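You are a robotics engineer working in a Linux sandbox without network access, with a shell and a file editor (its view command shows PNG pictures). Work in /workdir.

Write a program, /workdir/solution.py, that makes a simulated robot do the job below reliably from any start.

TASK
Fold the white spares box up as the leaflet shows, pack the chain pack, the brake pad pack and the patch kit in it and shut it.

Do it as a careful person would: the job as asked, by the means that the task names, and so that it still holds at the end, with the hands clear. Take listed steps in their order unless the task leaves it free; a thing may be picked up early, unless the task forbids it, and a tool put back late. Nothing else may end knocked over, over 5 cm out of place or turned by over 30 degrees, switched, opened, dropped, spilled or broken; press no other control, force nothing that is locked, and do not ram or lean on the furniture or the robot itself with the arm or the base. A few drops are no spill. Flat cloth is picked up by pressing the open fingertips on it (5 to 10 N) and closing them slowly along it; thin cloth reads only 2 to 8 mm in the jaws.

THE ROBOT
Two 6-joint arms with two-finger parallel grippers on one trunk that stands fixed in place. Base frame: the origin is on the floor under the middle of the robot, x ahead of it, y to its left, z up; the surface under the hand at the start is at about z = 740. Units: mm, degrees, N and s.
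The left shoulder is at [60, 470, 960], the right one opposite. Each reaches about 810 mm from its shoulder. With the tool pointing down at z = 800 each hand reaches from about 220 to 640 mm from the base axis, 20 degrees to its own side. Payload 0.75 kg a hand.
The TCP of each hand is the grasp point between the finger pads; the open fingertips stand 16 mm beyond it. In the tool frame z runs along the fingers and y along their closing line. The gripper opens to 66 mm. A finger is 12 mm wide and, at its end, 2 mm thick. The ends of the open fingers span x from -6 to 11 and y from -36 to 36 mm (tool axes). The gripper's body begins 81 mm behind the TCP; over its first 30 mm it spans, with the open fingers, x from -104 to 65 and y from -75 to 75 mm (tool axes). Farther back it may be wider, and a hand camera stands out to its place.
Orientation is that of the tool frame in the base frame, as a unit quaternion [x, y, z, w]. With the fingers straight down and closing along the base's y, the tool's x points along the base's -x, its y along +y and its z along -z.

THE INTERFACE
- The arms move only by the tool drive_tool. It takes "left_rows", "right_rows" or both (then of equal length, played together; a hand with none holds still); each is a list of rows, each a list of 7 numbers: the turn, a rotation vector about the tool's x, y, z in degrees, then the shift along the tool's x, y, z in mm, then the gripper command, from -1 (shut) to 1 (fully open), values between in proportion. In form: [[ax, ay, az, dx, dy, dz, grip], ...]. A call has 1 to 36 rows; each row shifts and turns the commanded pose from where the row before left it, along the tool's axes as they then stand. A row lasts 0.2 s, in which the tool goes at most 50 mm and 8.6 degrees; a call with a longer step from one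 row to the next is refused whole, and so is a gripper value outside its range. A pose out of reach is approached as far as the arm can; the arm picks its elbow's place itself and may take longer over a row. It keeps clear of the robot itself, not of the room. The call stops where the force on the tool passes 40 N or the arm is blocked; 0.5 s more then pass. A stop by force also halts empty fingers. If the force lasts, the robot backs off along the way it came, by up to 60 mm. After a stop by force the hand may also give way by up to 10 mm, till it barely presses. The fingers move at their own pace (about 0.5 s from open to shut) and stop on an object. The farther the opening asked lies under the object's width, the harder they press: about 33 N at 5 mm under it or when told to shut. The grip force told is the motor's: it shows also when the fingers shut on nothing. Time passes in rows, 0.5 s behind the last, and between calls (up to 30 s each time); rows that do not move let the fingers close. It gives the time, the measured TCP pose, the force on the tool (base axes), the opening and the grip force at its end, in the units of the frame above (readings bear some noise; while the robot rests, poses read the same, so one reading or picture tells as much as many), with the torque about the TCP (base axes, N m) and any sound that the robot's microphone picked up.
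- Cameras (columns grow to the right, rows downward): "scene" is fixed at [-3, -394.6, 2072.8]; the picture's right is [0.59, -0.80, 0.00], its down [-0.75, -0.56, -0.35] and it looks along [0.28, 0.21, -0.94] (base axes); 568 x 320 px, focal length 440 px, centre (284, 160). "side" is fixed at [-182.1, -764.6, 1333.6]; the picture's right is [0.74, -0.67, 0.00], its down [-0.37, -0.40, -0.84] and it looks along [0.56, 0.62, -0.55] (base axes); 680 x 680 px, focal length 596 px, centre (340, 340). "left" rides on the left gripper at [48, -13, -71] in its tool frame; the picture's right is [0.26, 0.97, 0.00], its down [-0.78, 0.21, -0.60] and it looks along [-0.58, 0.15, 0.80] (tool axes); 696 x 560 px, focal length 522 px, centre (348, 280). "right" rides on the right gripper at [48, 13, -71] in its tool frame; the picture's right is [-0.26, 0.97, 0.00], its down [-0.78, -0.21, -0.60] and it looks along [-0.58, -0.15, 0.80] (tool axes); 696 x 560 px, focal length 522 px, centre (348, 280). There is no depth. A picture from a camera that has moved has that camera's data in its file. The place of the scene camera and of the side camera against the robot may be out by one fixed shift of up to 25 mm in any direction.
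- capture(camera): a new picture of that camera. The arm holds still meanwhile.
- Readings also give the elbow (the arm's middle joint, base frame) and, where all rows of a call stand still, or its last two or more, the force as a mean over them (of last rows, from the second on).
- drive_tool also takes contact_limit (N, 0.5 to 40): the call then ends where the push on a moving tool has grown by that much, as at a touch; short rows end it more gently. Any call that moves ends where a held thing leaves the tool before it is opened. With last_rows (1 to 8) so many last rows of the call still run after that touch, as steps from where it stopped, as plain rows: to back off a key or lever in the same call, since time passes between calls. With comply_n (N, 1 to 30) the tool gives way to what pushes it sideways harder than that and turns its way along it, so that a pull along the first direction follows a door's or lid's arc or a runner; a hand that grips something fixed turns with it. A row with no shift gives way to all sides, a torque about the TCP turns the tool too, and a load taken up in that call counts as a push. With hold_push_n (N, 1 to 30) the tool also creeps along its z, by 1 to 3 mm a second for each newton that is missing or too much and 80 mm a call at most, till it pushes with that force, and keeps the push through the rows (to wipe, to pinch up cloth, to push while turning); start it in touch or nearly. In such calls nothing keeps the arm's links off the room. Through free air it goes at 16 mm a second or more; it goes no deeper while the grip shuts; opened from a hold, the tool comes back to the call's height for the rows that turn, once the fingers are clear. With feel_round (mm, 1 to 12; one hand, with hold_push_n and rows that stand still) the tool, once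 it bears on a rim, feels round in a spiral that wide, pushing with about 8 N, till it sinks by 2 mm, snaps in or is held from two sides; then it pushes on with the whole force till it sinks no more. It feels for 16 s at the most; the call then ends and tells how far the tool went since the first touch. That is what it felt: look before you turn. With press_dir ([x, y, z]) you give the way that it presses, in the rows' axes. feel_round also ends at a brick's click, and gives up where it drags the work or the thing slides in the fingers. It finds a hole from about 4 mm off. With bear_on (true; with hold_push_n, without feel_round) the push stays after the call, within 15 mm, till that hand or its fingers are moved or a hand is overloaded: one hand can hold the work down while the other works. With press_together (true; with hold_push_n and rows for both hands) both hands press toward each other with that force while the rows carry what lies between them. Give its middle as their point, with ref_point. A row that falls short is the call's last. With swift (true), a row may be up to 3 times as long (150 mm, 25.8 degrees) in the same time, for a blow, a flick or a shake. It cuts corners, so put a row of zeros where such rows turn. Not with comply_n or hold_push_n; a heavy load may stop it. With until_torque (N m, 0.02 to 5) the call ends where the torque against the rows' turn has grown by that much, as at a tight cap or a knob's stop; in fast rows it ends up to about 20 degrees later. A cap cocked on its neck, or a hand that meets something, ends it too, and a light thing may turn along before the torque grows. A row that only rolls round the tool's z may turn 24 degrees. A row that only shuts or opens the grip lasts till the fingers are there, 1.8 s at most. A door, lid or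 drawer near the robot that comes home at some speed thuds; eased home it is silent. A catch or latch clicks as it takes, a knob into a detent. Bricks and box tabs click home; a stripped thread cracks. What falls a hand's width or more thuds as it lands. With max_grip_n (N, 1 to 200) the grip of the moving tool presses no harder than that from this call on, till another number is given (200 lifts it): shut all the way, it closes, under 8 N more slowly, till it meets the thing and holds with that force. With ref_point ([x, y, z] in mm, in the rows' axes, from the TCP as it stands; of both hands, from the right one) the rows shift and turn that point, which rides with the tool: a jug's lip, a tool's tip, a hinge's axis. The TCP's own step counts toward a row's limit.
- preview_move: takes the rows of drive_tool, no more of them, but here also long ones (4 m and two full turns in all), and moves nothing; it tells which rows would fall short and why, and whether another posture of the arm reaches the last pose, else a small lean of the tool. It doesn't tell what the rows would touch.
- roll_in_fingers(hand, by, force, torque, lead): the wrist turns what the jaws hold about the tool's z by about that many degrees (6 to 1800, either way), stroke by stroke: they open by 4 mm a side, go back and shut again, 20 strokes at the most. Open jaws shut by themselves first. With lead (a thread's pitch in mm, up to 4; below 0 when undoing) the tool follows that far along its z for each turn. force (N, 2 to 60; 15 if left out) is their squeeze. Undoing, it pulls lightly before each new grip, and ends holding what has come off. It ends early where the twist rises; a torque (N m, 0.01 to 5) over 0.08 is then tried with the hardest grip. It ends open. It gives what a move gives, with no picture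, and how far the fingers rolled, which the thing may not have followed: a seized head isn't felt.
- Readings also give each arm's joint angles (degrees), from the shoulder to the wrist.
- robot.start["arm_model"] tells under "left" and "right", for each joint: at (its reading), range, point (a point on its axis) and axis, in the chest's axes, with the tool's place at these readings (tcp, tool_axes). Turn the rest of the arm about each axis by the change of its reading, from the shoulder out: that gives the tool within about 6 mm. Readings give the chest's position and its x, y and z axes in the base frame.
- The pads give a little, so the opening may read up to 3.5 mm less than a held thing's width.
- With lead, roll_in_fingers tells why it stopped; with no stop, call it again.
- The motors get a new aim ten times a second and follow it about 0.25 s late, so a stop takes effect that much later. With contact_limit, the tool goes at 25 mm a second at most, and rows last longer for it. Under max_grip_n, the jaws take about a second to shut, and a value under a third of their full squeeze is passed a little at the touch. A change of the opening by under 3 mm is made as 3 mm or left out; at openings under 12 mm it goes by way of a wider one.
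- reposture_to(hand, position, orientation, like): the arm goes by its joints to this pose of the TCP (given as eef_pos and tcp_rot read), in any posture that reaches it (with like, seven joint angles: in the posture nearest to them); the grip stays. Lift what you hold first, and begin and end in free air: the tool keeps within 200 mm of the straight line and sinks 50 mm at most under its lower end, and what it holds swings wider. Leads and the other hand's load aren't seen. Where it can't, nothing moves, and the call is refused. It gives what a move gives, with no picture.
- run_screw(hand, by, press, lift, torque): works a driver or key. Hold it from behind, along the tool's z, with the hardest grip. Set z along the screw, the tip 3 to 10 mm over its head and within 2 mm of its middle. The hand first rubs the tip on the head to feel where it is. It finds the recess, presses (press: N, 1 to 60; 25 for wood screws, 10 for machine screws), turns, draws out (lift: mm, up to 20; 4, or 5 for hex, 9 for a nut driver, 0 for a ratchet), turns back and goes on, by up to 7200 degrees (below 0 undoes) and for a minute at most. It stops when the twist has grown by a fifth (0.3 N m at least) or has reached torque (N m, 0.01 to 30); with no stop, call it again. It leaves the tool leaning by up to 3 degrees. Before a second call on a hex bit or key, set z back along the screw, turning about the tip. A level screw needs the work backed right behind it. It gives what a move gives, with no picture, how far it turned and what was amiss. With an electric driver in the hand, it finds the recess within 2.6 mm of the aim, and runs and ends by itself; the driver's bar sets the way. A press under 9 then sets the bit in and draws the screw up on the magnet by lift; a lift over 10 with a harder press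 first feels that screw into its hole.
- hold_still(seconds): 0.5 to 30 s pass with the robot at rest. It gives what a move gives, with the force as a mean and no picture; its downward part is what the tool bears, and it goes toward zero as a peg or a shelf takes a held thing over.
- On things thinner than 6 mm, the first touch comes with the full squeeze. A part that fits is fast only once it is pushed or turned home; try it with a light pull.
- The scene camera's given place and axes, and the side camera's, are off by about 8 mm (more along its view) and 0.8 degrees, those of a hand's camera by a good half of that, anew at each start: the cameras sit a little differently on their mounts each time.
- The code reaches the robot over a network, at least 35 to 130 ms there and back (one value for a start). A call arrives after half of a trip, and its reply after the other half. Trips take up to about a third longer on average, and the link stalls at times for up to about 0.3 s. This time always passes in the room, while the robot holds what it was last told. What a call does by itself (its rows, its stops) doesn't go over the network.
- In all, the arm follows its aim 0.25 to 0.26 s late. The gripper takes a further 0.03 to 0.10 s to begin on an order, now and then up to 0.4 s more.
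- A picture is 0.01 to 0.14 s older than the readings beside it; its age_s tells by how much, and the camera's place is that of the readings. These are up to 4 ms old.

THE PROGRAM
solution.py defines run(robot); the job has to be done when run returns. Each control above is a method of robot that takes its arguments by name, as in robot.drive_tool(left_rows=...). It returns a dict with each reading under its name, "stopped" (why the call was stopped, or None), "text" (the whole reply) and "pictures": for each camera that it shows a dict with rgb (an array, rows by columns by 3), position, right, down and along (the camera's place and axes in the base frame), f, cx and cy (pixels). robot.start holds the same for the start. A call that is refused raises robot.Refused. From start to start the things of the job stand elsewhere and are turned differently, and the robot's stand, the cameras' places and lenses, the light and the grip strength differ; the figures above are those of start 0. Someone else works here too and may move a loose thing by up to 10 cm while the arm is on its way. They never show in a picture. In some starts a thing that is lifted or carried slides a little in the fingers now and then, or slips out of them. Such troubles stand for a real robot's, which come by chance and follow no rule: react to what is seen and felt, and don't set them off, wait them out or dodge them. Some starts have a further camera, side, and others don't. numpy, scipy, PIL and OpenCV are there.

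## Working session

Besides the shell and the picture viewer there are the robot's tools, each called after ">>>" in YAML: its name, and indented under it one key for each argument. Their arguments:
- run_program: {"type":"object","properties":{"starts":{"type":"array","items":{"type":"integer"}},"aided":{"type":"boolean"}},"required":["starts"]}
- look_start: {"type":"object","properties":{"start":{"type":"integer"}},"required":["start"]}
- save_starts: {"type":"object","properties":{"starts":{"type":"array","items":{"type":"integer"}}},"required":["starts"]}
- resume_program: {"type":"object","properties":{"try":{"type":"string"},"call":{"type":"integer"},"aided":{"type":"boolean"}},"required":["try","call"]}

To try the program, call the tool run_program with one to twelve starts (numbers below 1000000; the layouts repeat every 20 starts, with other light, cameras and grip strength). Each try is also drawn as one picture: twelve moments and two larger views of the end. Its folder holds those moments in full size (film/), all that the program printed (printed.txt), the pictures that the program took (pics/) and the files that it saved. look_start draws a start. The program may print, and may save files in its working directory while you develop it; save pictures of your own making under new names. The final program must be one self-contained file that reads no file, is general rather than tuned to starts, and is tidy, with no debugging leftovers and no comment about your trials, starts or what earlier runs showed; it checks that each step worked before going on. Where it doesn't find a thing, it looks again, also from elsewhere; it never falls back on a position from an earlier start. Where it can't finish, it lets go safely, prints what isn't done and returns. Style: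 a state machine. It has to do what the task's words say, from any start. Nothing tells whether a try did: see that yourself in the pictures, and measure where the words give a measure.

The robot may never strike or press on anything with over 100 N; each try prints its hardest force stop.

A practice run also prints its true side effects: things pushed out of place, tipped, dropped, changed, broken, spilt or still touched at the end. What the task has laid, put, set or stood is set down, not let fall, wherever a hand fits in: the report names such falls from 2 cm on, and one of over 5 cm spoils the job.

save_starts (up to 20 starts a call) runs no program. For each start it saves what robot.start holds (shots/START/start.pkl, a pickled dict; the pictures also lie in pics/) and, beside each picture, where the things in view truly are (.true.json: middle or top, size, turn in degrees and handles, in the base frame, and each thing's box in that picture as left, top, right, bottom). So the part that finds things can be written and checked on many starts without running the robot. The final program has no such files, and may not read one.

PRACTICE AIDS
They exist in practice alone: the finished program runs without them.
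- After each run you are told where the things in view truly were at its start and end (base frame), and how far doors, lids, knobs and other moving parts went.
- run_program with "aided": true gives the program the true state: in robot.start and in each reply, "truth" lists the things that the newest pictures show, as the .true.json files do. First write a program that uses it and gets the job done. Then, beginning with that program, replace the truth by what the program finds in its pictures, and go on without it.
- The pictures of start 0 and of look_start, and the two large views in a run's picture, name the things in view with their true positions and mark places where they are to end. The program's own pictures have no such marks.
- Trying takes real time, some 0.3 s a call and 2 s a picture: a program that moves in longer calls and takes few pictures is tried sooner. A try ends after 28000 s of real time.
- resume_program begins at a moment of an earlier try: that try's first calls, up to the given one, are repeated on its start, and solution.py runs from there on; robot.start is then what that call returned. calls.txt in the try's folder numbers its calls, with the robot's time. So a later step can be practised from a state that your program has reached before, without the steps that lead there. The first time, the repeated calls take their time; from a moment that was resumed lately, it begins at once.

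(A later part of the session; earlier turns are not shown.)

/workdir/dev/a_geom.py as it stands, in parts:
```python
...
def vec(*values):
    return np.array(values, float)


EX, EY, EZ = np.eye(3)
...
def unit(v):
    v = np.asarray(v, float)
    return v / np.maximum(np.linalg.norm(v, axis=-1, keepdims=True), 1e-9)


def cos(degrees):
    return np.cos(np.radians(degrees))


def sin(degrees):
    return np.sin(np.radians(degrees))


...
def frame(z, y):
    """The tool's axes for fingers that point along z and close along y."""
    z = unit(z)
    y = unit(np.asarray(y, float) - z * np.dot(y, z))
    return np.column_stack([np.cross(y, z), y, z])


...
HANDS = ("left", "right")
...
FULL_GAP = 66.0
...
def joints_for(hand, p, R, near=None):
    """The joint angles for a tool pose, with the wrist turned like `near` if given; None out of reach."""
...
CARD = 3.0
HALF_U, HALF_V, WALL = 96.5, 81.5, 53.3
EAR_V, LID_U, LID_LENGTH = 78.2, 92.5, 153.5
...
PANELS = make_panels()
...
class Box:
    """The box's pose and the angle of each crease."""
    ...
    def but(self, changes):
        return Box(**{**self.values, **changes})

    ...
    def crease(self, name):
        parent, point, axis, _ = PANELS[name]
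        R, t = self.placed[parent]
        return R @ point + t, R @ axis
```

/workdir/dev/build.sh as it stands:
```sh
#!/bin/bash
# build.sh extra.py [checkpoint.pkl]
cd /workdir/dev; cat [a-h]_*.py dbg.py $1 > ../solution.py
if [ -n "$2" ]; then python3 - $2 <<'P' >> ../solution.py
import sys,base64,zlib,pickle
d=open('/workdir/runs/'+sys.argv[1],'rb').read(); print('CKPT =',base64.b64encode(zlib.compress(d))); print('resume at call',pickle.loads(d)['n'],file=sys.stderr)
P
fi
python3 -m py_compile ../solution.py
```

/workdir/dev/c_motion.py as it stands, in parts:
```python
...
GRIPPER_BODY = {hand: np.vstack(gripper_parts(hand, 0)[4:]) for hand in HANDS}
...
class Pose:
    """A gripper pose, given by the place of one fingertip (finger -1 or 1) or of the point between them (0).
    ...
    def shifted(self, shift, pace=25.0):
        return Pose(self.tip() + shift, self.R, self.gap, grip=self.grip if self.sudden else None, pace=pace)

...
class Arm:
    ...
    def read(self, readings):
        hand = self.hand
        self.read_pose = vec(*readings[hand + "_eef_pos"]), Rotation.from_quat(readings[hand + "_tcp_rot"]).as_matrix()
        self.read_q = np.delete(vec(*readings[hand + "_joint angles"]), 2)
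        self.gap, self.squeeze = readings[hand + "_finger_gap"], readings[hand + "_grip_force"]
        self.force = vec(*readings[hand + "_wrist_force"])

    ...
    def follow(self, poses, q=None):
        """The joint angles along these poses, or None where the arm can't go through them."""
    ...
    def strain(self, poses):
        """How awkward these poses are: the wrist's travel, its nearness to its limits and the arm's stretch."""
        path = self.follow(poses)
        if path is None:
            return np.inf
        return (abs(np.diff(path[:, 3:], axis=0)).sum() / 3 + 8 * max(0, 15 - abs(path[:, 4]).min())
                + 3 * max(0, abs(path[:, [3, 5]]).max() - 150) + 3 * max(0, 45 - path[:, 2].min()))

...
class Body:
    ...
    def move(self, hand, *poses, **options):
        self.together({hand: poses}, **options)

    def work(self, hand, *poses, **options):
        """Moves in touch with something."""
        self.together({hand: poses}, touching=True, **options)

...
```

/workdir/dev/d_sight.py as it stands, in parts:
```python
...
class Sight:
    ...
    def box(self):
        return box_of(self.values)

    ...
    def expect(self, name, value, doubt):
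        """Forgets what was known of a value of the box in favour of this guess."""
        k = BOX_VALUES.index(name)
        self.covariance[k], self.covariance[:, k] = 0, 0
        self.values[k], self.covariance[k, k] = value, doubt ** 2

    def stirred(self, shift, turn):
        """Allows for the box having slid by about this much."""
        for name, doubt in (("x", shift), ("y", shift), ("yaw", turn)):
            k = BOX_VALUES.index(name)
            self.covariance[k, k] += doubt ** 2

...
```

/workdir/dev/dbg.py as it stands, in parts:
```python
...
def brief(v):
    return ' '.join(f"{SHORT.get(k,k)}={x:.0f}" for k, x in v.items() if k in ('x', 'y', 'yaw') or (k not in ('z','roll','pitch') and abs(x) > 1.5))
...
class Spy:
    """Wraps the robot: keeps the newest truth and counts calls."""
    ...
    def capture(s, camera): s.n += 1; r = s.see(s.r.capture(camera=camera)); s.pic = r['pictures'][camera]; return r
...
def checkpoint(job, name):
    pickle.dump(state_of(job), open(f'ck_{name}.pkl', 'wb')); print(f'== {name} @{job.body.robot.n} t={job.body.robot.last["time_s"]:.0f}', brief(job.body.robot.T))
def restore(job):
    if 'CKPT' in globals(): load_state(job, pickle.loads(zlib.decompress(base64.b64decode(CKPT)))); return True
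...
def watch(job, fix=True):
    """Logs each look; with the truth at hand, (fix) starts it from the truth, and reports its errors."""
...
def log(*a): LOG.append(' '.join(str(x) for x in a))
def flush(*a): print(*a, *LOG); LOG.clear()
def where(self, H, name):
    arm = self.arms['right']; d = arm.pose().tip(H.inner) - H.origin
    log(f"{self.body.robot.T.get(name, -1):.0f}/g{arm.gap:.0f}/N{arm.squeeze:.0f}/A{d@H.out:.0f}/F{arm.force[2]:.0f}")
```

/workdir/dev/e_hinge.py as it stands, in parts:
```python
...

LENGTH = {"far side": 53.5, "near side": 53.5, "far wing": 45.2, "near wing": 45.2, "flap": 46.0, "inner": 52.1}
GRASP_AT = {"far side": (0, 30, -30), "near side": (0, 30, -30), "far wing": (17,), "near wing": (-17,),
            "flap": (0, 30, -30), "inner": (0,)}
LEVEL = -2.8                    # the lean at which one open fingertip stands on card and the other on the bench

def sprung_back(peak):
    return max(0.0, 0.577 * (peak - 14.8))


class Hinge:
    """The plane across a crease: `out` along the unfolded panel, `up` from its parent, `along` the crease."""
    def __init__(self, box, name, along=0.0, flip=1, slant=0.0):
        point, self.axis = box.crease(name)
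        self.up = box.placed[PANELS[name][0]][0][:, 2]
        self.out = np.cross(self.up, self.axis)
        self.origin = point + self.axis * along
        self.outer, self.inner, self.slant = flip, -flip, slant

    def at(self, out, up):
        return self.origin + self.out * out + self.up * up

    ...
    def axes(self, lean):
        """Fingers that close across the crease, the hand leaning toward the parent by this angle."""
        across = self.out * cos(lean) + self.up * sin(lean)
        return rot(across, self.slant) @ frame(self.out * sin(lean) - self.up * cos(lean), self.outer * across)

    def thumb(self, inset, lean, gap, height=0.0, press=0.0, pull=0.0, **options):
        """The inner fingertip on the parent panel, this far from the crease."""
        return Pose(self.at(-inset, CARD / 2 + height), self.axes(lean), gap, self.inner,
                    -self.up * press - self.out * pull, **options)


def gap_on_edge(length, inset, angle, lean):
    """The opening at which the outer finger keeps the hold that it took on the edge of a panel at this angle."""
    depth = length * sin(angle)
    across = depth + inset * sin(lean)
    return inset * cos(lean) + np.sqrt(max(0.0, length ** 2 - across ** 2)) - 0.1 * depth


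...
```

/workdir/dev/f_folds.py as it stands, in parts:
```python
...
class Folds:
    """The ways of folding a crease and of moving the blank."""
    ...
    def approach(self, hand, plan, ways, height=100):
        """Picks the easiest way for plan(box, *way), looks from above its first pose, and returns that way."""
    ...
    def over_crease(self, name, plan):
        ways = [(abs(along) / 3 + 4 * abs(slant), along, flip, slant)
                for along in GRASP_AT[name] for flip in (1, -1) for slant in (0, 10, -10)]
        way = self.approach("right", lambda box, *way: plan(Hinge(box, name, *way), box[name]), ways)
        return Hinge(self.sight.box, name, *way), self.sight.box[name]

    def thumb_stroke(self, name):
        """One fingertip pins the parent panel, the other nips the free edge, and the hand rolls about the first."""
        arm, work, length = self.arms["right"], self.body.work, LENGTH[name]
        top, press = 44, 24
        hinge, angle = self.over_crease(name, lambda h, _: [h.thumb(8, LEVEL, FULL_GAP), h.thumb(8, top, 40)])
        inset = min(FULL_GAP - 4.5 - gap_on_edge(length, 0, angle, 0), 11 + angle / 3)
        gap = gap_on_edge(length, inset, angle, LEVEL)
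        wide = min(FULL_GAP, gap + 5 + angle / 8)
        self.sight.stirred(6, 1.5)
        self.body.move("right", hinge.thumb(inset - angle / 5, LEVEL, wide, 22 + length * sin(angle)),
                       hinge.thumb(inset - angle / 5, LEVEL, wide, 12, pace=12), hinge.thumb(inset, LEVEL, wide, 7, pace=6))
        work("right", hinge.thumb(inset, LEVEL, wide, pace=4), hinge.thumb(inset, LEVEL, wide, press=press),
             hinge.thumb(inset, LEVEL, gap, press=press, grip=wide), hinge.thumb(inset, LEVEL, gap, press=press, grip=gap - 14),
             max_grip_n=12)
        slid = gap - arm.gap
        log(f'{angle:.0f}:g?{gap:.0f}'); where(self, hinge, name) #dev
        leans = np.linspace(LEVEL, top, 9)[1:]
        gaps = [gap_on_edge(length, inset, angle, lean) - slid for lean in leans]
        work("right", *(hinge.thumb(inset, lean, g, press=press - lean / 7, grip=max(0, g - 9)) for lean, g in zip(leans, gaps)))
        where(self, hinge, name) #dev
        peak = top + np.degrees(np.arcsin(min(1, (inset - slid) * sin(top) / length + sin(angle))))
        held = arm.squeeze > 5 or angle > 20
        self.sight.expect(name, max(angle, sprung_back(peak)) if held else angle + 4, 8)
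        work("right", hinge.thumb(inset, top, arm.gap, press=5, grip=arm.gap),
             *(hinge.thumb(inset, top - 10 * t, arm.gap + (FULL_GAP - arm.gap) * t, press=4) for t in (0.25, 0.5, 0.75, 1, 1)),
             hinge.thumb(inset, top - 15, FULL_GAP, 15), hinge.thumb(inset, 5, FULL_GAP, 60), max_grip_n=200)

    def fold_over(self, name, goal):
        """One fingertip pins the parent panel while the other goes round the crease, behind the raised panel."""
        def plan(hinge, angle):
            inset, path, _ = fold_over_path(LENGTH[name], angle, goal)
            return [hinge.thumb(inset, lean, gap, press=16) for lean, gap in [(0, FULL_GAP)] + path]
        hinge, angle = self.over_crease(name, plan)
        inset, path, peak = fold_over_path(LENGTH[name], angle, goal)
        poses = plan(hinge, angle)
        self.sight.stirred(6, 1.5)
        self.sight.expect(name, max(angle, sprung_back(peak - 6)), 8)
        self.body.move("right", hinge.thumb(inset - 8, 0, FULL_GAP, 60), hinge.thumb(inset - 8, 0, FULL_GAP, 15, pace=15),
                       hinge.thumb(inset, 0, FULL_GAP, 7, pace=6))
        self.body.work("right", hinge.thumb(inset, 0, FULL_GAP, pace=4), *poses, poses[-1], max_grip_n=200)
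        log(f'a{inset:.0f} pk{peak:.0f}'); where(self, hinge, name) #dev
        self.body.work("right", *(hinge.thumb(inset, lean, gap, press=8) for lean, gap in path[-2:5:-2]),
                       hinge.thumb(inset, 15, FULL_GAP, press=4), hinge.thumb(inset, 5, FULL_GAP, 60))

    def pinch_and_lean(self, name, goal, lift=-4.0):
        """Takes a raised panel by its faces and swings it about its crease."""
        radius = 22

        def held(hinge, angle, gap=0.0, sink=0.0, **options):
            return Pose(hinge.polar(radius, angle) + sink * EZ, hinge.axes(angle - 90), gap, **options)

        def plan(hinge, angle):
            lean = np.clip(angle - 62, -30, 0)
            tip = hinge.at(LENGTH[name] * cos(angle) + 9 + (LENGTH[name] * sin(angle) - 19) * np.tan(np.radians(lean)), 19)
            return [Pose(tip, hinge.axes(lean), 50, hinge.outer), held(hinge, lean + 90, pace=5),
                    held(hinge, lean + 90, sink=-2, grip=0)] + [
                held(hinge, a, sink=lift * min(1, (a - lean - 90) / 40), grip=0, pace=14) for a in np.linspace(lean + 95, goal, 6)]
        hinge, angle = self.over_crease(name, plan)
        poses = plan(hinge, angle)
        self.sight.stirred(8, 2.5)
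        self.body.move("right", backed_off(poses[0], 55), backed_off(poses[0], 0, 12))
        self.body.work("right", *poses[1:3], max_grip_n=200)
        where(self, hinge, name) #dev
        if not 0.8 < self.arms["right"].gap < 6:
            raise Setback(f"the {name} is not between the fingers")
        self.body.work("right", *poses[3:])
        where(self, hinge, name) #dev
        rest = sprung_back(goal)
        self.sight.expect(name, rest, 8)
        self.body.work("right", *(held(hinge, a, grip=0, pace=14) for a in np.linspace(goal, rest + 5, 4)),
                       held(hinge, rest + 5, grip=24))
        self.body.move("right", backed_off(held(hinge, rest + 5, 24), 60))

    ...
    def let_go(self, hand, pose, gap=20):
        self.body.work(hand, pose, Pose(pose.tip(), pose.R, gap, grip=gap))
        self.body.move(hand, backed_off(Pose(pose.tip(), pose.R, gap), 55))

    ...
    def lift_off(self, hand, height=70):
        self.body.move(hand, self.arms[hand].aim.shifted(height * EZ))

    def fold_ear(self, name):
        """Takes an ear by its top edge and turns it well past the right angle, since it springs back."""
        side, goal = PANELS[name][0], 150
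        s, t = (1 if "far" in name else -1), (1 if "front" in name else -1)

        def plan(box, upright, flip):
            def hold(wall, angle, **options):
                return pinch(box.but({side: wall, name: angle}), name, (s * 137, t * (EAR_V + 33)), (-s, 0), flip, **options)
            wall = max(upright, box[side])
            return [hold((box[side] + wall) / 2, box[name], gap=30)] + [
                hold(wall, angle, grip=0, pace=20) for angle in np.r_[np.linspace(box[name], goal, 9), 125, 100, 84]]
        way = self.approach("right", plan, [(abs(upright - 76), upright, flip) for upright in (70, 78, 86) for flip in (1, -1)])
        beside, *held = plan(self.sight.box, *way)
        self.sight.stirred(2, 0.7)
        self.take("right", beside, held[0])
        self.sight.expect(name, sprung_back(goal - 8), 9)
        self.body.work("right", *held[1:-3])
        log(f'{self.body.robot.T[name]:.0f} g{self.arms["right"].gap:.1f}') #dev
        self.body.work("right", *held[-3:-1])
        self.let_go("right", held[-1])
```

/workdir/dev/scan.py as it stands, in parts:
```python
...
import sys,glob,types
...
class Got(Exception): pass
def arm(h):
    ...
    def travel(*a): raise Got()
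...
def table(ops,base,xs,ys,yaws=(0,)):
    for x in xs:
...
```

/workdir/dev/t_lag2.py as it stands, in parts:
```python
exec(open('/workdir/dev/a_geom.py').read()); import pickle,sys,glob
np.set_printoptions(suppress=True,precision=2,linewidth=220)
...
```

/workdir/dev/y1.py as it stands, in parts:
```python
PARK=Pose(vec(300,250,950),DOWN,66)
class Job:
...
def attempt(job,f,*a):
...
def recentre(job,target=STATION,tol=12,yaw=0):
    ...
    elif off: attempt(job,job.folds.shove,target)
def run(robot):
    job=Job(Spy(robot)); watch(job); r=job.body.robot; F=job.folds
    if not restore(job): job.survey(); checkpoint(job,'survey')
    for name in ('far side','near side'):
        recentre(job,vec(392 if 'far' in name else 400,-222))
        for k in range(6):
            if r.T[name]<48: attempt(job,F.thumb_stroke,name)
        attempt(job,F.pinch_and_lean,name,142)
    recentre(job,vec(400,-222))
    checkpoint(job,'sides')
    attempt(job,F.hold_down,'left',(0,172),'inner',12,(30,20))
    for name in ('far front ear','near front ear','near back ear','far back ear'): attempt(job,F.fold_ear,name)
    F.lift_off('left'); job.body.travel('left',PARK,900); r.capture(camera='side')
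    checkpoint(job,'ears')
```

```bash
cd /workdir/dev; python3 - <<'E'
import re
s=open('e_hinge.py').read()
s=s.replace('''"flap": 46.0, "inner": 52.1}''','''"flap": 46.0, "inner": 55.4,
          "front": 59.0}''')
s=s.replace('''"inner": (0,)}''','''"inner": (0,), "front": (0,)}''')
s=s.replace('''def sprung_back(peak):
    return max(0.0, 0.577 * (peak - 14.8))
''','''def creases_of(name):
    """The two creases of the front wall's rim lie so close together that they are worked as one."""
    return ("rim", "inner") if name == "inner" else (name,)


def bend(box, name):
    return sum(box[crease] for crease in creases_of(name))


def sprung_back(name, peak):
    return max(0.0, 0.577 * (peak - 14.8 * len(creases_of(name))))
''')
s=s.replace('''        point, self.axis = box.crease(name)
        self.up = box.placed[PANELS[name][0]][0][:, 2]
        self.out = np.cross(self.up, self.axis)
        self.origin = point + self.axis * along
''','''        first = creases_of(name)[0]
        point, self.axis = box.crease(first)
        self.up = box.placed[PANELS[first][0]][0][:, 2]
        self.out = np.cross(self.up, self.axis)
        self.origin = point + self.axis * along + self.out * (RIM / 2 if name == "inner" else 0)
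''')
open('e_hinge.py','w').write(s)
s=open('a_geom.py').read()
s=s.replace("HALF_U, HALF_V, WALL = 96.5, 81.5, 53.3","HALF_U, HALF_V, WALL, RIM = 96.5, 81.5, 53.3, 6.6")
open('a_geom.py','w').write(s)
s=open('f_folds.py').read()
s=s.replace("plan(Hinge(box, name, *way), box[name]), ways)\n        return Hinge(self.sight.box, name, *way), self.sight.box[name]",
 "plan(Hinge(box, name, *way), bend(box, name)), ways)\n        return Hinge(self.sight.box, name, *way), bend(self.sight.box, name)\n\n    def expect(self, name, angle, doubt=8):\n        for crease in creases_of(name):\n            self.sight.expect(crease, angle / len(creases_of(name)), doubt / len(creases_of(name)))")
s=s.replace("self.sight.expect(name, max(angle, sprung_back(peak)) if held else angle + 4, 8)","self.expect(name, max(angle, sprung_back(name, peak)) if held else angle + 4)")
s=s.replace("self.sight.expect(name, max(angle, sprung_back(peak - 6)), 8)","self.expect(name, max(angle, sprung_back(name, peak - 6)))")
s=s.replace("rest = sprung_back(goal)","rest = sprung_back(name, goal)").replace("sprung_back(goal - 8)","sprung_back(name, goal - 8)")
open('f_folds.py','w').write(s)
s=open('dbg.py').read()
s=s.replace('''log(f"{self.body.robot.T.get(name, -1):.0f}/g''','''T = self.body.robot.T; extra = f"{T['front']:.0f},{T['rim']:.0f},{T['inner']:.0f}" if name in ('inner', 'front') else f"{T.get(name, -1):.0f}"
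    log(f"{extra}/g''')
open('dbg.py','w').write(s)
s=open('y1.py').read()
open('y0.py','w').write(s[:s.index('def run(robot)')])
E
cat y0.py > y1.py; cat >> y1.py <<'E'
def run(robot):
    job=Job(Spy(robot)); watch(job); r=job.body.robot; F=job.folds; T=r.T
    restore(job); T=r.T
    recentre(job,vec(370,-246))
    attempt(job,F.hold_down,'left',(0,172),'inner',12,(30,20))
    for name in ('far front ear','near front ear','near back ear','far back ear'): attempt(job,F.fold_ear,name)
    F.lift_off('left'); job.body.travel('left',PARK,900)
    checkpoint(job,'ears')
    for k in range(5):
        if T['rim']+T['inner']<35: attempt(job,F.thumb_stroke,'inner'); print(brief(T))
    checkpoint(job,'thumb')
    for k in range(3):
        attempt(job,F.fold_over,'inner',180); print(brief(T))
    r.capture(camera='side')
    checkpoint(job,'roll')
E
./build.sh y1.py 032_start0/ck_sides.pkl
```

```text
resume at call 93
```

>>> resume_program:
  try: "032_start0"
  call: 93
  aided: true

```text
start 0: the program ran to its end; ended at 421 s after 84 calls; force stops 0; side effects: none; picture: runs/033_start0/film.png
truly, at the start (base frame, mm): white spares box middle [374.0, -262.0, 741.0], turned -176.0 degrees; chain pack middle [496.0, 101.0, 759.0], turned -104.0 degrees; white spares box inside top [374.0, -264.0, 743.0], turned -176.0 degrees; brake pad pack middle [411.0, 125.0, 758.0], turned -108.0 degrees; patch kit middle [329.0, 148.0, 758.0], turned -111.0 degrees; spares board middle [411.0, 125.0, 744.0], turned -106.0 degrees; white spares box front wall middle [367.0, -154.0, 741.0], turned to -0.0 degrees (shut 90.0, open 0.0); white spares box left side middle [497.0, -254.0, 741.0], turned to 0.0 degrees (shut 90.0, open 0.0); white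 spares box back wall middle [381.0, -370.0, 741.0], turned to -0.0 degrees (shut 90.0, open 0.0); white spares box right side middle [251.0, -271.0, 741.0], turned to 0.0 degrees (shut 90.0, open 0.0); white spares box wall top middle [365.0, -124.0, 741.0], turned to -0.0 degrees (shut 90.0, open 0.0); white spares box inner wall middle [363.0, -95.0, 741.0], turned to -0.0 degrees (shut 90.0, open 0.0); white spares box left front ear middle [489.0, -146.0, 741.0], turned to -0.0 degrees (shut 90.0, open 0.0); white spares box left back ear middle [504.0, -361.0, 741.0], turned to 0.0 degrees (shut 90.0, open 0.0); white spares box right front ear middle [244.0, -163.0, 741.0], turned to -0.0 degrees (shut 90.0, open 0.0); white spares box right back ear middle [259.0, -378.0, 741.0], turned to 0.0 degrees (shut 90.0, open 0.0)
truly, at the end (base frame, mm): white spares box middle [373.0, -286.0, 742.0], turned -177.0 degrees; chain pack middle [496.0, 101.0, 759.0], turned -104.0 degrees; white spares box inside top [373.0, -287.0, 743.0], turned -177.0 degrees; brake pad pack middle [411.0, 125.0, 758.0], turned -108.0 degrees; patch kit middle [329.0, 148.0, 758.0], turned -111.0 degrees; white spares box inner wall middle [365.0, -147.0, 770.0], turned to 82.6 degrees (shut 90.0, open 0.0); white spares box front wall middle [367.0, -178.0, 742.0], turned to 0.8 degrees (shut 90.0, open 0.0); white spares box wall top middle [365.0, -148.0, 743.0], turned to 11.3 degrees (shut 90.0, open 0.0); white spares box left front ear middle [447.0, -196.0, 776.0], turned to 76.6 degrees (shut 90.0, open 0.0); white spares box right front ear middle [290.0, -205.0, 776.0], turned to 75.6 degrees (shut 90.0, open 0.0); white spares box left side middle [478.0, -280.0,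 767.0], turned to 70.6 degrees (shut 90.0, open 0.0); white spares box right side middle [268.0, -292.0, 767.0], turned to 71.0 degrees (shut 90.0, open 0.0); white spares box left back ear middle [456.0, -367.0, 776.0], turned to 75.5 degrees (shut 90.0, open 0.0); white spares box right back ear middle [300.0, -376.0, 776.0], turned to 75.2 degrees (shut 90.0, open 0.0); white spares box back wall middle [379.0, -394.0, 742.0], turned to -0.0 degrees (shut 90.0, open 0.0); spares board middle [411.0, 125.0, 744.0], turned -106.0 degrees
truly, parts that move: white spares box front wall turns from 90 (shut) to 0 (open) degrees: -0 at the start, -3.4 to 0.9 on the way, 0.8 at the end; white spares box left side turns from 90 (shut) to 0 (open) degrees: 0 at the start, 0 to 138.5 on the way, 70.6 at the end; white spares box back wall turns from 90 (shut) to 0 (open) degrees: -0 at the start, -1.3 to 0.2 on the way, -0 at the end; white spares box right side turns from 90 (shut) to 0 (open) degrees: 0 at the start, 0 to 139.7 on the way, 71 at the end; white spares box wall top turns from 90 (shut) to 0 (open) degrees: -0 at the start, -0.1 to 25.3 on the way, 11.3 at the end; white spares box inner wall turns from 90 (shut) to 0 (open) degrees: -0 at the start, -0 to 154.6 on the way, 82.6 at the end; white spares box left front ear turns from 90 (shut) to 0 (open) degrees: -0 at the start, -2.9 to 150.1 on the way, 76.6 at the end; white spares box left back ear turns from 90 (shut) to 0 (open) degrees: 0 at the start, -2.9 to 150.1 on the way, 75.5 at the end
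carry 370.0 -> x=376 y=-241 yaw=-1 FS=74 NS=75 [10 1 0 -1 0 ] g1.8
hold_ left -> None [4 30 0 ]
fold_ far front ear -> 76.6 [112 86 -1 ] g1.8 150 g1.8
fold_ near front ear -> 75.6 [89 78 -1 ] g1.8 149 g1.8
fold_ near back ear -> 76.0 [104 86 1 ] g1.8 150 g1.8
fold_ far back ear -> 76.3 [87 78 1 ] g1.8 150 g1.8
== ears @137 t=325 x=374 y=-237 yaw=-1 FS=74 NS=75 FFE=76 FBE=76 NFE=76 NBE=76
thumb inner -> 3.6 [76 0 1 0 ] 0:g?61 -0,1,0/g60/N10/A-5/F16 -0,5,4/g49/N0/A-4/F18
x=374 y=-244 yaw=1 FS=74 NS=75 rim=5 inner=4 FFE=76 FBE=76 NFE=76 NBE=76
thumb inner -> 11.1 [76 0 1 0 ] 8:g?62 -0,5,4/g60/N10/A-7/F17 -0,23,34/g52/N11/A-5/F18
x=374 y=-251 yaw=2 FS=74 NS=75 rim=8 inner=11 FFE=76 FBE=76 NFE=76 NBE=76
thumb inner -> 21.5 [75 0 1 0 ] 18:g?62 -0,8,11/g60/N10/A-10/F18 -0,23,50/g49/N6/A-7/F17
x=374 y=-261 yaw=3 FS=74 NS=75 rim=8 inner=22 FFE=76 FBE=76 NFE=75 NBE=76
thumb inner -> 48.4 [75 0 1 0 ] 29:g?62 -0,15,33/g50/N8/A-16/F22 -0,25,94/g26/N0/A-17/F22
x=374 y=-262 yaw=3 FS=74 NS=75 rim=11 inner=48 FFE=76 FBE=76 NFE=75 NBE=76
== thumb @161 t=388 x=374 y=-262 yaw=3 FS=74 NS=75 rim=11 inner=48 FFE=76 FBE=76 NFE=75 NBE=76
fold_ inner -> 57.0 [72 0 1 0 ] a37 pk146 -0,19,113/g24/N2/A-33/F14
x=373 y=-273 yaw=3 FS=74 NS=75 rim=11 inner=57 FFE=76 FBE=76 NFE=75 NBE=75
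fold_ inner -> 71.3 [57 0 1 0 ] a45 pk158 -0,20,140/g24/N0/A-42/F10
x=373 y=-278 yaw=3 FS=74 NS=75 rim=11 inner=71 FFE=77 FBE=76 NFE=76 NBE=75
fold_ inner -> 82.6 [67 0 1 0 ] a58 pk180 -0,25,155/g32/N0/A-57/F22
x=373 y=-286 yaw=3 FS=71 NS=71 rim=11 inner=83 FFE=77 FBE=76 NFE=76 NBE=75
== roll @177 t=421 x=373 y=-286 yaw=3 FS=71 NS=71 rim=11 inner=83 FFE=77 FBE=76 NFE=76 NBE=75
```

```bash
cd /workdir/runs/033_start0; ls pics | tail -3; python3 - <<'E'
from PIL import Image
import glob
f=sorted(glob.glob('pics/*side.png'))[-1]
Image.open(f).crop((200,200,560,480)).resize((1080,840),Image.LANCZOS).save('/tmp/a.png')
E
```

```text
210_right.png
214_side.json
214_side.png
```

View /tmp/a.png

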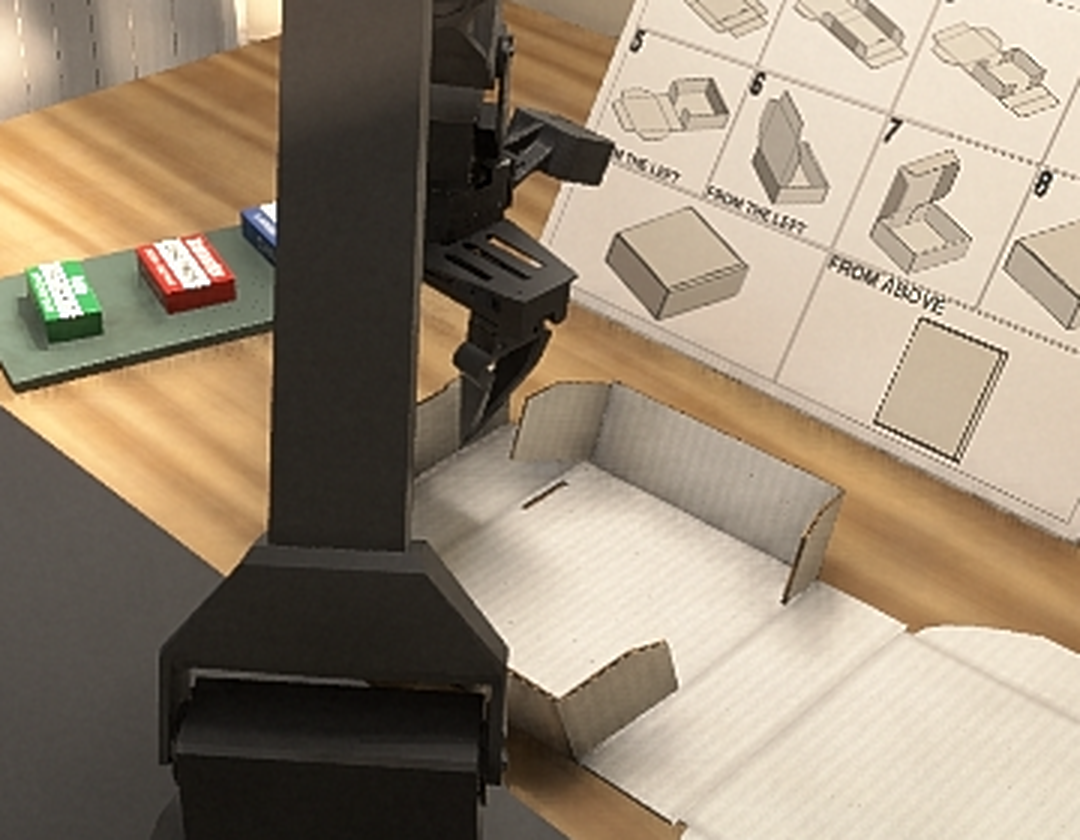

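```bash
cd /workdir/dev; python3 - <<'E'
s=open('f_folds.py').read()
s=s.replace('''        inset = min(FULL_GAP - 4.5 - gap_on_edge(length, 0, angle, 0), 11 + angle / 3)
''','''        margin, aside = (-1.5, 12 + angle / 5) if name == "front" else (4.5, angle / 5)
        inset = min(FULL_GAP - margin - gap_on_edge(length, 0, angle, 0), 11 + angle / 3)
''')
s=s.replace('''hinge.thumb(inset - angle / 5, LEVEL, wide, 22 + length * sin(angle)),
                       hinge.thumb(inset - angle / 5, LEVEL, wide, 12, pace=12), hinge.thumb(inset, LEVEL, wide, 7, pace=6))''','''hinge.thumb(inset - aside, LEVEL, wide, (70 if name == "front" else 22) + length * sin(angle)),
                       hinge.thumb(inset - aside, LEVEL, wide, 10, pace=12), hinge.thumb(inset, LEVEL, wide, 6, pace=6))''')
open('f_folds.py','w').write(s)
s=open('e_hinge.py').read()
s=s.replace('"front": 59.0','"front": 61.0')
open('e_hinge.py','w').write(s)
E
cat y0.py > y1.py; cat >> y1.py <<'E'
def run(robot):
    job=Job(Spy(robot)); watch(job); r=job.body.robot; F=job.folds; T=r.T
    restore(job); T=r.T
    for k in range(2):
        attempt(job,F.fold_over,'inner',180); print(brief(T))
    checkpoint(job,'roll')
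    for k in range(4):
        if T['front']<38: attempt(job,F.thumb_stroke,'front'); print(brief(T))
    r.capture(camera='side')
    checkpoint(job,'front')
E
./build.sh y1.py 033_start0/ck_thumb.pkl
```

```text
resume at call 161
```

>>> resume_program:
  try: "033_start0"
  call: 161
  aided: true

```text
start 0: the program ran to its end; ended at 458 s after 29 calls; force stops 0; side effects: none; picture: runs/034_start0/film.png
truly, at the start (base frame, mm): white spares box middle [374.0, -262.0, 741.0], turned -176.0 degrees; chain pack middle [496.0, 101.0, 759.0], turned -104.0 degrees; white spares box inside top [374.0, -264.0, 743.0], turned -176.0 degrees; brake pad pack middle [411.0, 125.0, 758.0], turned -108.0 degrees; patch kit middle [329.0, 148.0, 758.0], turned -111.0 degrees; spares board middle [411.0, 125.0, 744.0], turned -106.0 degrees; white spares box front wall middle [367.0, -154.0, 741.0], turned to -0.0 degrees (shut 90.0, open 0.0); white spares box left side middle [497.0, -254.0, 741.0], turned to 0.0 degrees (shut 90.0, open 0.0); white spares box back wall middle [381.0, -370.0, 741.0], turned to -0.0 degrees (shut 90.0, open 0.0); white spares box right side middle [251.0, -271.0, 741.0], turned to 0.0 degrees (shut 90.0, open 0.0); white spares box wall top middle [365.0, -124.0, 741.0], turned to -0.0 degrees (shut 90.0, open 0.0); white spares box inner wall middle [363.0, -95.0, 741.0], turned to -0.0 degrees (shut 90.0, open 0.0); white spares box left front ear middle [489.0, -146.0, 741.0], turned to -0.0 degrees (shut 90.0, open 0.0); white spares box left back ear middle [504.0, -361.0, 741.0], turned to 0.0 degrees (shut 90.0, open 0.0); white spares box right front ear middle [244.0, -163.0, 741.0], turned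 to -0.0 degrees (shut 90.0, open 0.0); white spares box right back ear middle [259.0, -378.0, 741.0], turned to 0.0 degrees (shut 90.0, open 0.0)
truly, at the end (base frame, mm): white spares box middle [373.0, -305.0, 742.0], turned -176.0 degrees; chain pack middle [496.0, 101.0, 759.0], turned -104.0 degrees; white spares box inside top [373.0, -307.0, 743.0], turned -176.0 degrees; brake pad pack middle [411.0, 125.0, 758.0], turned -108.0 degrees; patch kit middle [329.0, 148.0, 758.0], turned -111.0 degrees; white spares box inner wall middle [366.0, -202.0, 813.0], turned to 56.5 degrees (shut 90.0, open 0.0); white spares box wall top middle [365.0, -190.0, 787.0], turned to 10.3 degrees (shut 90.0, open 0.0); white spares box front wall middle [367.0, -208.0, 763.0], turned to 53.3 degrees (shut 90.0, open 0.0); white spares box left front ear middle [449.0, -217.0, 778.0], turned to 80.9 degrees (shut 90.0, open 0.0); white spares box right front ear middle [286.0, -228.0, 778.0], turned to 80.5 degrees (shut 90.0, open 0.0); white spares box left side middle [481.0, -297.0, 766.0], turned to 64.2 degrees (shut 90.0, open 0.0); white spares box right side middle [265.0, -312.0, 766.0], turned to 64.2 degrees (shut 90.0, open 0.0); white spares box left back ear middle [461.0, -385.0, 778.0], turned to 75.4 degrees (shut 90.0, open 0.0); white spares box right back ear middle [297.0, -396.0, 778.0], turned to 75.1 degrees (shut 90.0, open 0.0); white spares box back wall middle [381.0, -413.0, 742.0], turned to -0.0 degrees (shut 90.0, open 0.0); spares board middle [411.0, 125.0, 744.0], turned -106.0 degrees
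truly, parts that move: white spares box front wall turns from 90 (shut) to 0 (open) degrees: -0 at the start, -3.4 to 107.1 on the way, 53.3 at the end; white spares box left side turns from 90 (shut) to 0 (open) degrees: 0 at the start, 0 to 85.5 on the way, 64.2 at the end; white spares box back wall turns from 90 (shut) to 0 (open) degrees: -0 at the start, -1.3 to 0.2 on the way, -0 at the end; white spares box right side turns from 90 (shut) to 0 (open) degrees: 0 at the start, 0 to 87.2 on the way, 64.2 at the end; white spares box wall top turns from 90 (shut) to 0 (open) degrees: -0 at the start, -0.1 to 25 on the way, 10.3 at the end; white spares box inner wall turns from 90 (shut) to 0 (open) degrees: -0 at the start, -0 to 140.4 on the way, 56.5 at the end; white spares box left front ear turns from 90 (shut) to 0 (open) degrees: -0 at the start, -1.2 to 151.4 on the way, 80.9 at the end; white spares box left back ear turns from 90 (shut) to 0 (open) degrees: 0 at the start, -1 to 150.1 on the way, 75.4 at the end
fold_ inner -> 55.2 [72 0 1 0 ] a37 pk146 -0,19,109/g24/N2/A-33/F14
x=374 y=-273 yaw=3 FS=74 NS=75 rim=11 inner=55 FFE=76 FBE=76 NFE=75 NBE=75
fold_ inner -> 71.3 [57 0 1 0 ] a43 pk158 -0,20,140/g23/N0/A-40/F11
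x=374 y=-279 yaw=3 FS=74 NS=75 rim=11 inner=71 FFE=77 FBE=76 NFE=75 NBE=75
== roll @171 t=409 x=374 y=-279 yaw=3 FS=74 NS=75 rim=11 inner=71 FFE=77 FBE=76 NFE=75 NBE=75
thumb front -> 19.2 [73 0 1 0 ] 0:g?67 0,11,75/g64/N10/A-6/F30 44,17,80/g57/N9/A-3/F18
x=374 y=-287 yaw=3 front=19 FS=74 NS=75 rim=11 inner=72 FFE=76 FBE=76 NFE=75 NBE=75
thumb front -> 33.1 [73 0 1 0 ] 20:g?68 19,11,72/g62/N10/A-9/F23 68,12,72/g50/N9/A-6/F18
x=373 y=-298 yaw=4 front=33 FS=71 NS=72 rim=11 inner=72 FFE=77 FBE=76 NFE=75 NBE=75
thumb front -> 53.3 [73 0 1 0 ] 33:g?68 40,11,72/g57/N7/A-16/F24 107,17,56/g30/N5/A-15/F17
x=373 y=-305 yaw=4 front=53 FS=64 NS=64 rim=10 inner=56 FFE=81 FBE=75 NFE=75 NBE=75
== front @190 t=458 x=373 y=-305 yaw=4 front=53 FS=64 NS=64 rim=10 inner=56 FFE=81 FBE=75 NFE=75 NBE=75
```

```bash
cd /workdir/dev; cat >> f_folds.py <<'E'

    def hold_base(self, v=-28, force=16):
        """Leaves the right hand's open fingertips pressing on the base, the hand leaning toward the lid."""
        def plan(box, lean):
            return [Pose(box.at(0, v, CARD), frame(box.v * sin(lean) - EZ * cos(lean), box.u), 60)]
        pose, = plan(self.sight.box, *self.approach("right", plan, [(0, 26), (20, 18)]))
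        self.body.move("right", pose.shifted(12 * EZ))
        self.body.work("right", pose.shifted(0, 5), Pose(pose.tip(), pose.R, pose.gap, push=-force * EZ))

    def roll_front(self):
        """The left hand pushes the front wall up, turns the inner wall down over the ears and squeezes its tabs home."""
        def plan(box, along, flip, slant):
            hinge, lean, gap = Hinge(box, "front", along, flip, slant), -46, 36
            poses = []
            for angle in np.linspace(box["front"], 94, 8):
                tip = box.but({"front": angle}).at(along, HALF_V + WALL + RIM + 22, 0, "inner")
                push = 5 * (angle - box["front"]) / (94 - box["front"]) * unit(np.cross(hinge.axis, tip - hinge.origin))
                poses.append(Pose(tip, hinge.axes(lean), gap, hinge.inner, push, pace=10))
            for t in np.linspace(0, 1, 9):
                turn, radius = 10 + 80 * t, 23 + 8 * t
                behind = vec(CARD / 2 - 1.5, 36 - 11 * t)
                within = vec(-3 - 5 * t - radius * cos(turn), 61 - 5 * t - radius * sin(turn))
                across = behind - within
                lean = min(np.degrees(np.arctan2(across[1], across[0])), -2)
                poses.append(Pose(hinge.at(*behind), hinge.axes(max(lean, -46)), np.linalg.norm(across), hinge.outer,
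                                  -5 * hinge.out - 3 * hinge.up, pace=10))
            return [poses[0].shifted(20 * hinge.out)] + poses
        ways = [(abs(slant) + abs(along) / 3, along, flip, slant)
                for along in (0, -20) for flip in (1, -1) for slant in (0, 12, 24, -12, -24)]
        poses = plan(self.sight.box, *self.approach("left", plan, ways))
        self.sight.stirred(5, 2)
        self.body.move("left", poses[0])
        for k in (1, 5, 9, 12, 15): #dev
            self.body.work("left", *poses[k:{1:5,5:9,9:12,12:15,15:99}[k]], max_grip_n=200) #dev
            T = self.body.robot.T; log('\n', brief(T), f'g{self.arms["left"].gap:.0f} N{self.arms["left"].squeeze:.0f}', self.arms['left'].force, self.sight.box.R.T @ (self.arms['left'].pose().tip(0) - vec(T['x'], T['y'], 740))) #dev
            self.body.robot.capture(camera='side') #dev
        shut = copy.copy(poses[-1])
        shut.grip, shut.sudden = 0, True
        self.body.work("left", shut, shut, shut)
        T = self.body.robot.T; log('\n', brief(T), f'g{self.arms["left"].gap:.1f} N{self.arms["left"].squeeze:.0f}', self.body.heard) #dev
        self.body.robot.capture(camera='side') #dev
        self.let_go("left", Pose(shut.tip(), shut.R, shut.gap, grip=0), 24)
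E
cat y0.py > y1.py; cat >> y1.py <<'E'
def run(robot):
    job=Job(Spy(robot)); watch(job); r=job.body.robot; F=job.folds; T=r.T
    restore(job); T=r.T
    for k in range(4):
        if T['front']<28: attempt(job,F.thumb_stroke,'front')
    recentre(job,vec(362,-150))
    attempt(job,F.hold_base,-28)
    checkpoint(job,'front')
    try: F.roll_front()
    finally: flush()
    F.lift_off('left'); F.lift_off('right'); job.body.travel('left',PARK,900)
    r.capture(camera='side')
    checkpoint(job,'rolled')
E
cat > s1.py <<'E'
exec(open('scan.py').read())
table([('roll_front',),('hold_base',)],{'far side':74,'near side':75,'front':33,'rim':11,'inner':72},(345,365,385),(-135,-150,-165),(0,))
E
python3 s1.py; ./build.sh y1.py 034_start0/ck_roll.pkl
```

```text
345 -135 0 117 -20 1 0    | 18 26         
345 -150 0 154 -20 1 0    | 19 26         
345 -165 0 -              | 19 26         
365 -135 0 136 -20 1 0    | 16 26         
365 -150 0 -              | 17 26         
365 -165 0 -              | 17 26         
385 -135 0 166 0 1 -12    | 15 26         
385 -150 0 -              | 15 26         
385 -165 0 -              | 15 26         resume at call 171
```

```bash
cd /workdir/dev; cat >> scan.py <<'E'
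def plans(op,args,box):
    """the plan and ways of an op"""
    F=Folds.__new__(Folds); F.arms={h:arm(h) for h in HANDS}; F.sight=types.SimpleNamespace(box=box); F.body=types.SimpleNamespace(work=None); out=[]
    def ap(hand,plan,ways,height=100): out.extend([hand,plan,ways,height]); raise Got()
    F.approach=ap
    try: getattr(F,op)(*args)
    except Got: return out
def why(op,args,box):
    hand,plan,ways,height=plans(op,args,box); A=arm(hand)
    for toll,*way in ways:
        P=plan(box,*way); P=[P[0].shifted(height*EZ)]+P; c=A.strain(P)
        if c<np.inf: q=A.follow(P); print(way,round(c),'q',q.min(0).round(),q.max(0).round()); continue
        k=next(k for k in range(1,len(P)+1) if A.follow(P[:k]) is None)-1
        q=joints_for(hand,P[k].tcp,P[k].R); q0=A.follow(P[:k]) if k else None
        print(way,'fails at',k,'of',len(P),None if q is None else q.round(),'prev',None if q0 is None else q0[-1].round(),(GRIPPER_BODY[hand]@P[k].R.T+P[k].tcp)[:,2].min().round())
E
cat > s1.py <<'E'
exec(open('scan.py').read())
why('roll_front',(),Box(**{'far side':74,'near side':75,'front':33,'rim':11,'inner':72,'x':365,'y':-150}))
E
python3 s1.py
```

```text
[0, 1, 0] fails at 16 of 19 None prev [58. 63. 39.  7. 68. 56.] 849.0
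[0, 1, 12] fails at 15 of 19 None prev [54. 69. 27. 21. 77. 49.] 836.0
[0, 1, 24] fails at 12 of 19 None prev [48. 68. 35. 42. 74. 30.] 807.0
[0, 1, -12] fails at 1 of 19 [ 50.  36. 106. 112.  18. -51.] prev [ 50.  23. 105.  67.  19.  -4.] 785.0
[0, 1, -24] fails at 2 of 19 None prev [  56.   35.  111.  173.   17. -107.] 779.0
[0, -1, 0] fails at 0 of 19 None prev None 889.0
[0, -1, 12] fails at 0 of 19 None prev None 885.0
[0, -1, 24] fails at 0 of 19 None prev None 879.0
[0, -1, -12] fails at 0 of 19 None prev None 884.0
[0, -1, -24] fails at 1 of 19 None prev [ 56.  21. 110. 147.   3. 100.] 776.0
[-20, 1, 0] fails at 17 of 19 None prev [61. 65. 35.  4. 74. 60.] 851.0
[-20, 1, 12] fails at 15 of 19 None prev [56. 64. 39. 21. 71. 48.] 836.0
[-20, 1, 24] fails at 13 of 19 None prev [51. 67. 36. 38. 75. 35.] 813.0
[-20, 1, -12] fails at 1 of 19 [ 52.  35. 109. 120.  18. -58.] prev [ 52.  21. 108.  70.  17.  -6.] 785.0
[-20, 1, -24] fails at 0 of 19 None prev None 879.0
[-20, -1, 0] fails at 0 of 19 None prev None 889.0
[-20, -1, 12] fails at 0 of 19 None prev None 885.0
[-20, -1, 24] fails at 0 of 19 None prev None 879.0
[-20, -1, -12] fails at 1 of 19 [ 53.  34. 110. 122.  18. 121.] prev [ 53.  21. 109.  71.  16. 174.] 784.0
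[-20, -1, -24] fails at 1 of 19 None prev [  59.   20.  113. -171.    3.   60.] 776.0
```

```bash
cd /workdir/dev; python3 - <<'E'
s=open('f_folds.py').read()
s=s.replace('''Hinge(box, "front", along, flip, slant), -46, 36''','''Hinge(box, "front", along, flip), -46, 36''')
s=s.replace('''                poses.append(Pose(hinge.at(*behind), hinge.axes(max(lean, -46))''','''                hinge.slant = slant * t
                poses.append(Pose(hinge.at(*behind), hinge.axes(max(lean, -46))''')
s=s.replace('''for along in (0, -20) for flip in (1, -1) for slant in (0, 12, 24, -12, -24)]''','''for along in (0, -20) for flip in (1, -1) for slant in (0, -10, -20)]''')
open('f_folds.py','w').write(s)
E
cat > s1.py <<'E'
exec(open('scan.py').read())
table([('roll_front',),('hold_base',),('carry',390,-200,0)],{'far side':74,'near side':75,'front':33,'rim':11,'inner':72},(330,345,360),(-125,-140,-155),(-5,5))
E
python3 s1.py
```

```text
330 -125 -5 92 0 1 0       | 23 26          | 14 1 0 1 0    
330 -125 5 113 0 1 0      | 17 26          | 10 1 0 1 0    
330 -140 -5 98 0 1 -10     | 23 26          | 14 1 0 1 0    
330 -140 5 126 0 1 -10    | 18 26          | 10 1 0 1 0    
330 -155 -5 110 -20 1 -10  | 24 26          | 14 1 0 1 0    
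330 -155 5 140 0 1 -20    | 18 26          | 10 1 0 -1 0   
345 -125 -5 94 -20 1 0     | 20 26          | 13 1 0 1 0    
345 -125 5 114 0 1 0      | 16 26          | 10 1 0 -1 0   
345 -140 -5 101 0 1 -10    | 21 26          | 13 1 0 1 0    
345 -140 5 125 0 1 -10    | 16 26          | 9 1 0 -1 0    
345 -155 -5 110 0 1 -20    | 22 26          | 13 1 0 1 0    
345 -155 5 146 0 1 -20    | 17 26          | 9 1 0 -1 0    
360 -125 -5 91 0 1 -10     | 19 26          | 12 1 0 -1 0   
360 -125 5 117 0 1 -10    | 15 26          | 20 1 -40 -1 0 
360 -140 -5 102 -20 1 -10  | 19 26          | 12 1 0 1 0    
360 -140 5 131 0 1 -20    | 15 26          | 10 1 0 -1 0   
360 -155 -5 115 -20 1 -20  | 20 26          | 12 1 0 1 0    
360 -155 5 154 -20 1 -20  | 15 26          | 8 1 0 -1 0    
```

```bash
cd /workdir/dev; sed -i 's/recentre(job,vec(362,-150))/recentre(job,vec(345,-134),yaw=-3)/' y1.py; ./build.sh y1.py 034_start0/ck_roll.pkl
```

```text
resume at call 171
```

>>> resume_program:
  try: "034_start0"
  call: 171
  aided: true

```text
start 0: the program ran to its end; ended at 489 s after 43 calls; force stops 0; side effects: none; picture: runs/035_start0/film.png
truly, at the start (base frame, mm): white spares box middle [374.0, -262.0, 741.0], turned -176.0 degrees; chain pack middle [496.0, 101.0, 759.0], turned -104.0 degrees; white spares box inside top [374.0, -264.0, 743.0], turned -176.0 degrees; brake pad pack middle [411.0, 125.0, 758.0], turned -108.0 degrees; patch kit middle [329.0, 148.0, 758.0], turned -111.0 degrees; spares board middle [411.0, 125.0, 744.0], turned -106.0 degrees; white spares box front wall middle [367.0, -154.0, 741.0], turned to -0.0 degrees (shut 90.0, open 0.0); white spares box left side middle [497.0, -254.0, 741.0], turned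 to 0.0 degrees (shut 90.0, open 0.0); white spares box back wall middle [381.0, -370.0, 741.0], turned to -0.0 degrees (shut 90.0, open 0.0); white spares box right side middle [251.0, -271.0, 741.0], turned to 0.0 degrees (shut 90.0, open 0.0); white spares box wall top middle [365.0, -124.0, 741.0], turned to -0.0 degrees (shut 90.0, open 0.0); white spares box inner wall middle [363.0, -95.0, 741.0], turned to -0.0 degrees (shut 90.0, open 0.0); white spares box left front ear middle [489.0, -146.0, 741.0], turned to -0.0 degrees (shut 90.0, open 0.0); white spares box left back ear middle [504.0, -361.0, 741.0], turned to 0.0 degrees (shut 90.0, open 0.0); white spares box right front ear middle [244.0, -163.0, 741.0], turned to -0.0 degrees (shut 90.0, open 0.0); white spares box right back ear middle [259.0, -378.0, 741.0], turned to 0.0 degrees (shut 90.0, open 0.0)
truly, at the end (base frame, mm): white spares box middle [347.0, -141.0, 742.0], turned 177.0 degrees; chain pack middle [496.0, 101.0, 759.0], turned -104.0 degrees; white spares box inside top [346.0, -142.0, 743.0], turned 177.0 degrees; brake pad pack middle [411.0, 125.0, 758.0], turned -108.0 degrees; patch kit middle [329.0, 148.0, 758.0], turned -111.0 degrees; white spares box right back ear middle [256.0, -222.0, 779.0], turned to 75.0 degrees (shut 90.0, open 0.0); white spares box back wall middle [341.0, -249.0, 742.0], turned to 0.0 degrees (shut 90.0, open 0.0); white spares box left back ear middle [428.0, -231.0, 779.0], turned to 75.4 degrees (shut 90.0, open 0.0); white spares box inner wall middle [352.0, -49.0, 810.0], turned to 70.3 degrees (shut 90.0, open 0.0); white spares box right side middle [237.0, -135.0, 764.0], turned to 59.4 degrees (shut 90.0, open 0.0); white spares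 box left side middle [457.0, -147.0, 764.0], turned to 58.5 degrees (shut 90.0, open 0.0); white spares box front wall middle [352.0, -45.0, 764.0], turned to 58.4 degrees (shut 90.0, open 0.0); white spares box wall top middle [353.0, -30.0, 790.0], turned to 11.3 degrees (shut 90.0, open 0.0); white spares box right front ear middle [266.0, -55.0, 779.0], turned to 83.2 degrees (shut 90.0, open 0.0); white spares box left front ear middle [436.0, -64.0, 779.0], turned to 83.5 degrees (shut 90.0, open 0.0); white spares box lid middle [335.0, -352.0, 742.0], turned to -0.0 degrees (shut 90.0, open 0.0)
truly, parts that move: white spares box front wall turns from 90 (shut) to 0 (open) degrees: -0 at the start, -0 to 107.3 on the way, 58.4 at the end; white spares box left side turns from 90 (shut) to 0 (open) degrees: 0 at the start, 0 to 79 on the way, 58.5 at the end; white spares box back wall turns from 90 (shut) to 0 (open) degrees: -0 at the start, -0 to 0.1 on the way, 0 at the end; white spares box right side turns from 90 (shut) to 0 (open) degrees: 0 at the start, 0 to 75.3 on the way, 59.4 at the end; white spares box wall top turns from 90 (shut) to 0 (open) degrees: -0 at the start, -0 to 20.2 on the way, 11.3 at the end; white spares box inner wall turns from 90 (shut) to 0 (open) degrees: -0 at the start, -0 to 140.4 on the way, 70.3 at the end; white spares box left front ear turns from 90 (shut) to 0 (open) degrees: -0 at the start, -0 to 151.2 on the way, 83.5 at the end; white spares box left back ear turns from 90 (shut) to 0 (open) degrees: 0 at the start, 0 to 75.9 on the way, 75.4 at the end
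thumb front -> 19.1 [73 0 1 0 ] 0:g?67 0,11,75/g62/N10/A-4/F28 44,17,81/g58/N10/A-5/F23
thumb front -> 32.2 [73 0 1 0 ] 19:g?68 19,11,72/g62/N10/A-10/F26 68,12,72/g50/N9/A-6/F17
carry 345.0 -> x=345 y=-140 yaw=-3 front=32 FS=74 NS=72 rim=11 inner=72 FFE=76 FBE=75 NFE=76 NBE=75 [17 1 0 -1 0 ] g1.8
hold_ -28 -> x=346 y=-138 yaw=-3 front=32 FS=74 NS=72 rim=11 inner=72 FFE=76 FBE=75 NFE=76 NBE=75 [20 26 ]
== front @193 t=463 x=346 y=-138 yaw=-3 front=32 FS=74 NS=72 rim=11 inner=72 FFE=76 FBE=75 NFE=76 NBE=75
[106 0 1 -10 ] 
 x=346 y=-138 yaw=-3 front=49 FS=74 NS=72 rim=12 inner=81 FFE=76 FBE=75 NFE=76 NBE=75 g36 N1 [-3.7  6.   2.9] [  1.8 105.7  57.7] 
 x=346 y=-138 yaw=-3 front=96 FS=72 NS=72 rim=8 inner=61 FFE=112 FBE=75 NFE=110 NBE=75 g37 N3 [-6.1 15.8 10.2] [ 1.1 65.3 56.3] 
 x=347 y=-139 yaw=-3 front=97 FS=73 NS=74 rim=16 inner=56 FFE=116 FBE=75 NFE=114 NBE=75 g29 N1 [-10.8  24.6  20. ] [ 1.5 64.3 59. ] 
 x=348 y=-139 yaw=-3 front=97 FS=74 NS=74 rim=18 inner=58 FFE=119 FBE=75 NFE=117 NBE=75 g24 N10 [-9.3 23.9 23.5] [ 2.6 63.4 62.8] 
 x=348 y=-140 yaw=-3 front=105 FS=68 NS=68 rim=18 inner=58 FFE=148 FBE=75 NFE=148 NBE=75 g9 N0 [-2.   7.2 21.6] [ 3.7 61.3 60.9] 
 x=348 y=-140 yaw=-3 front=107 FS=66 NS=66 rim=19 inner=59 FFE=151 FBE=75 NFE=151 NBE=75 g0.0 N26 
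== rolled @214 t=489 x=347 y=-141 yaw=-3 front=58 FS=58 NS=59 rim=11 inner=70 FFE=84 FBE=75 NFE=83 NBE=75
```

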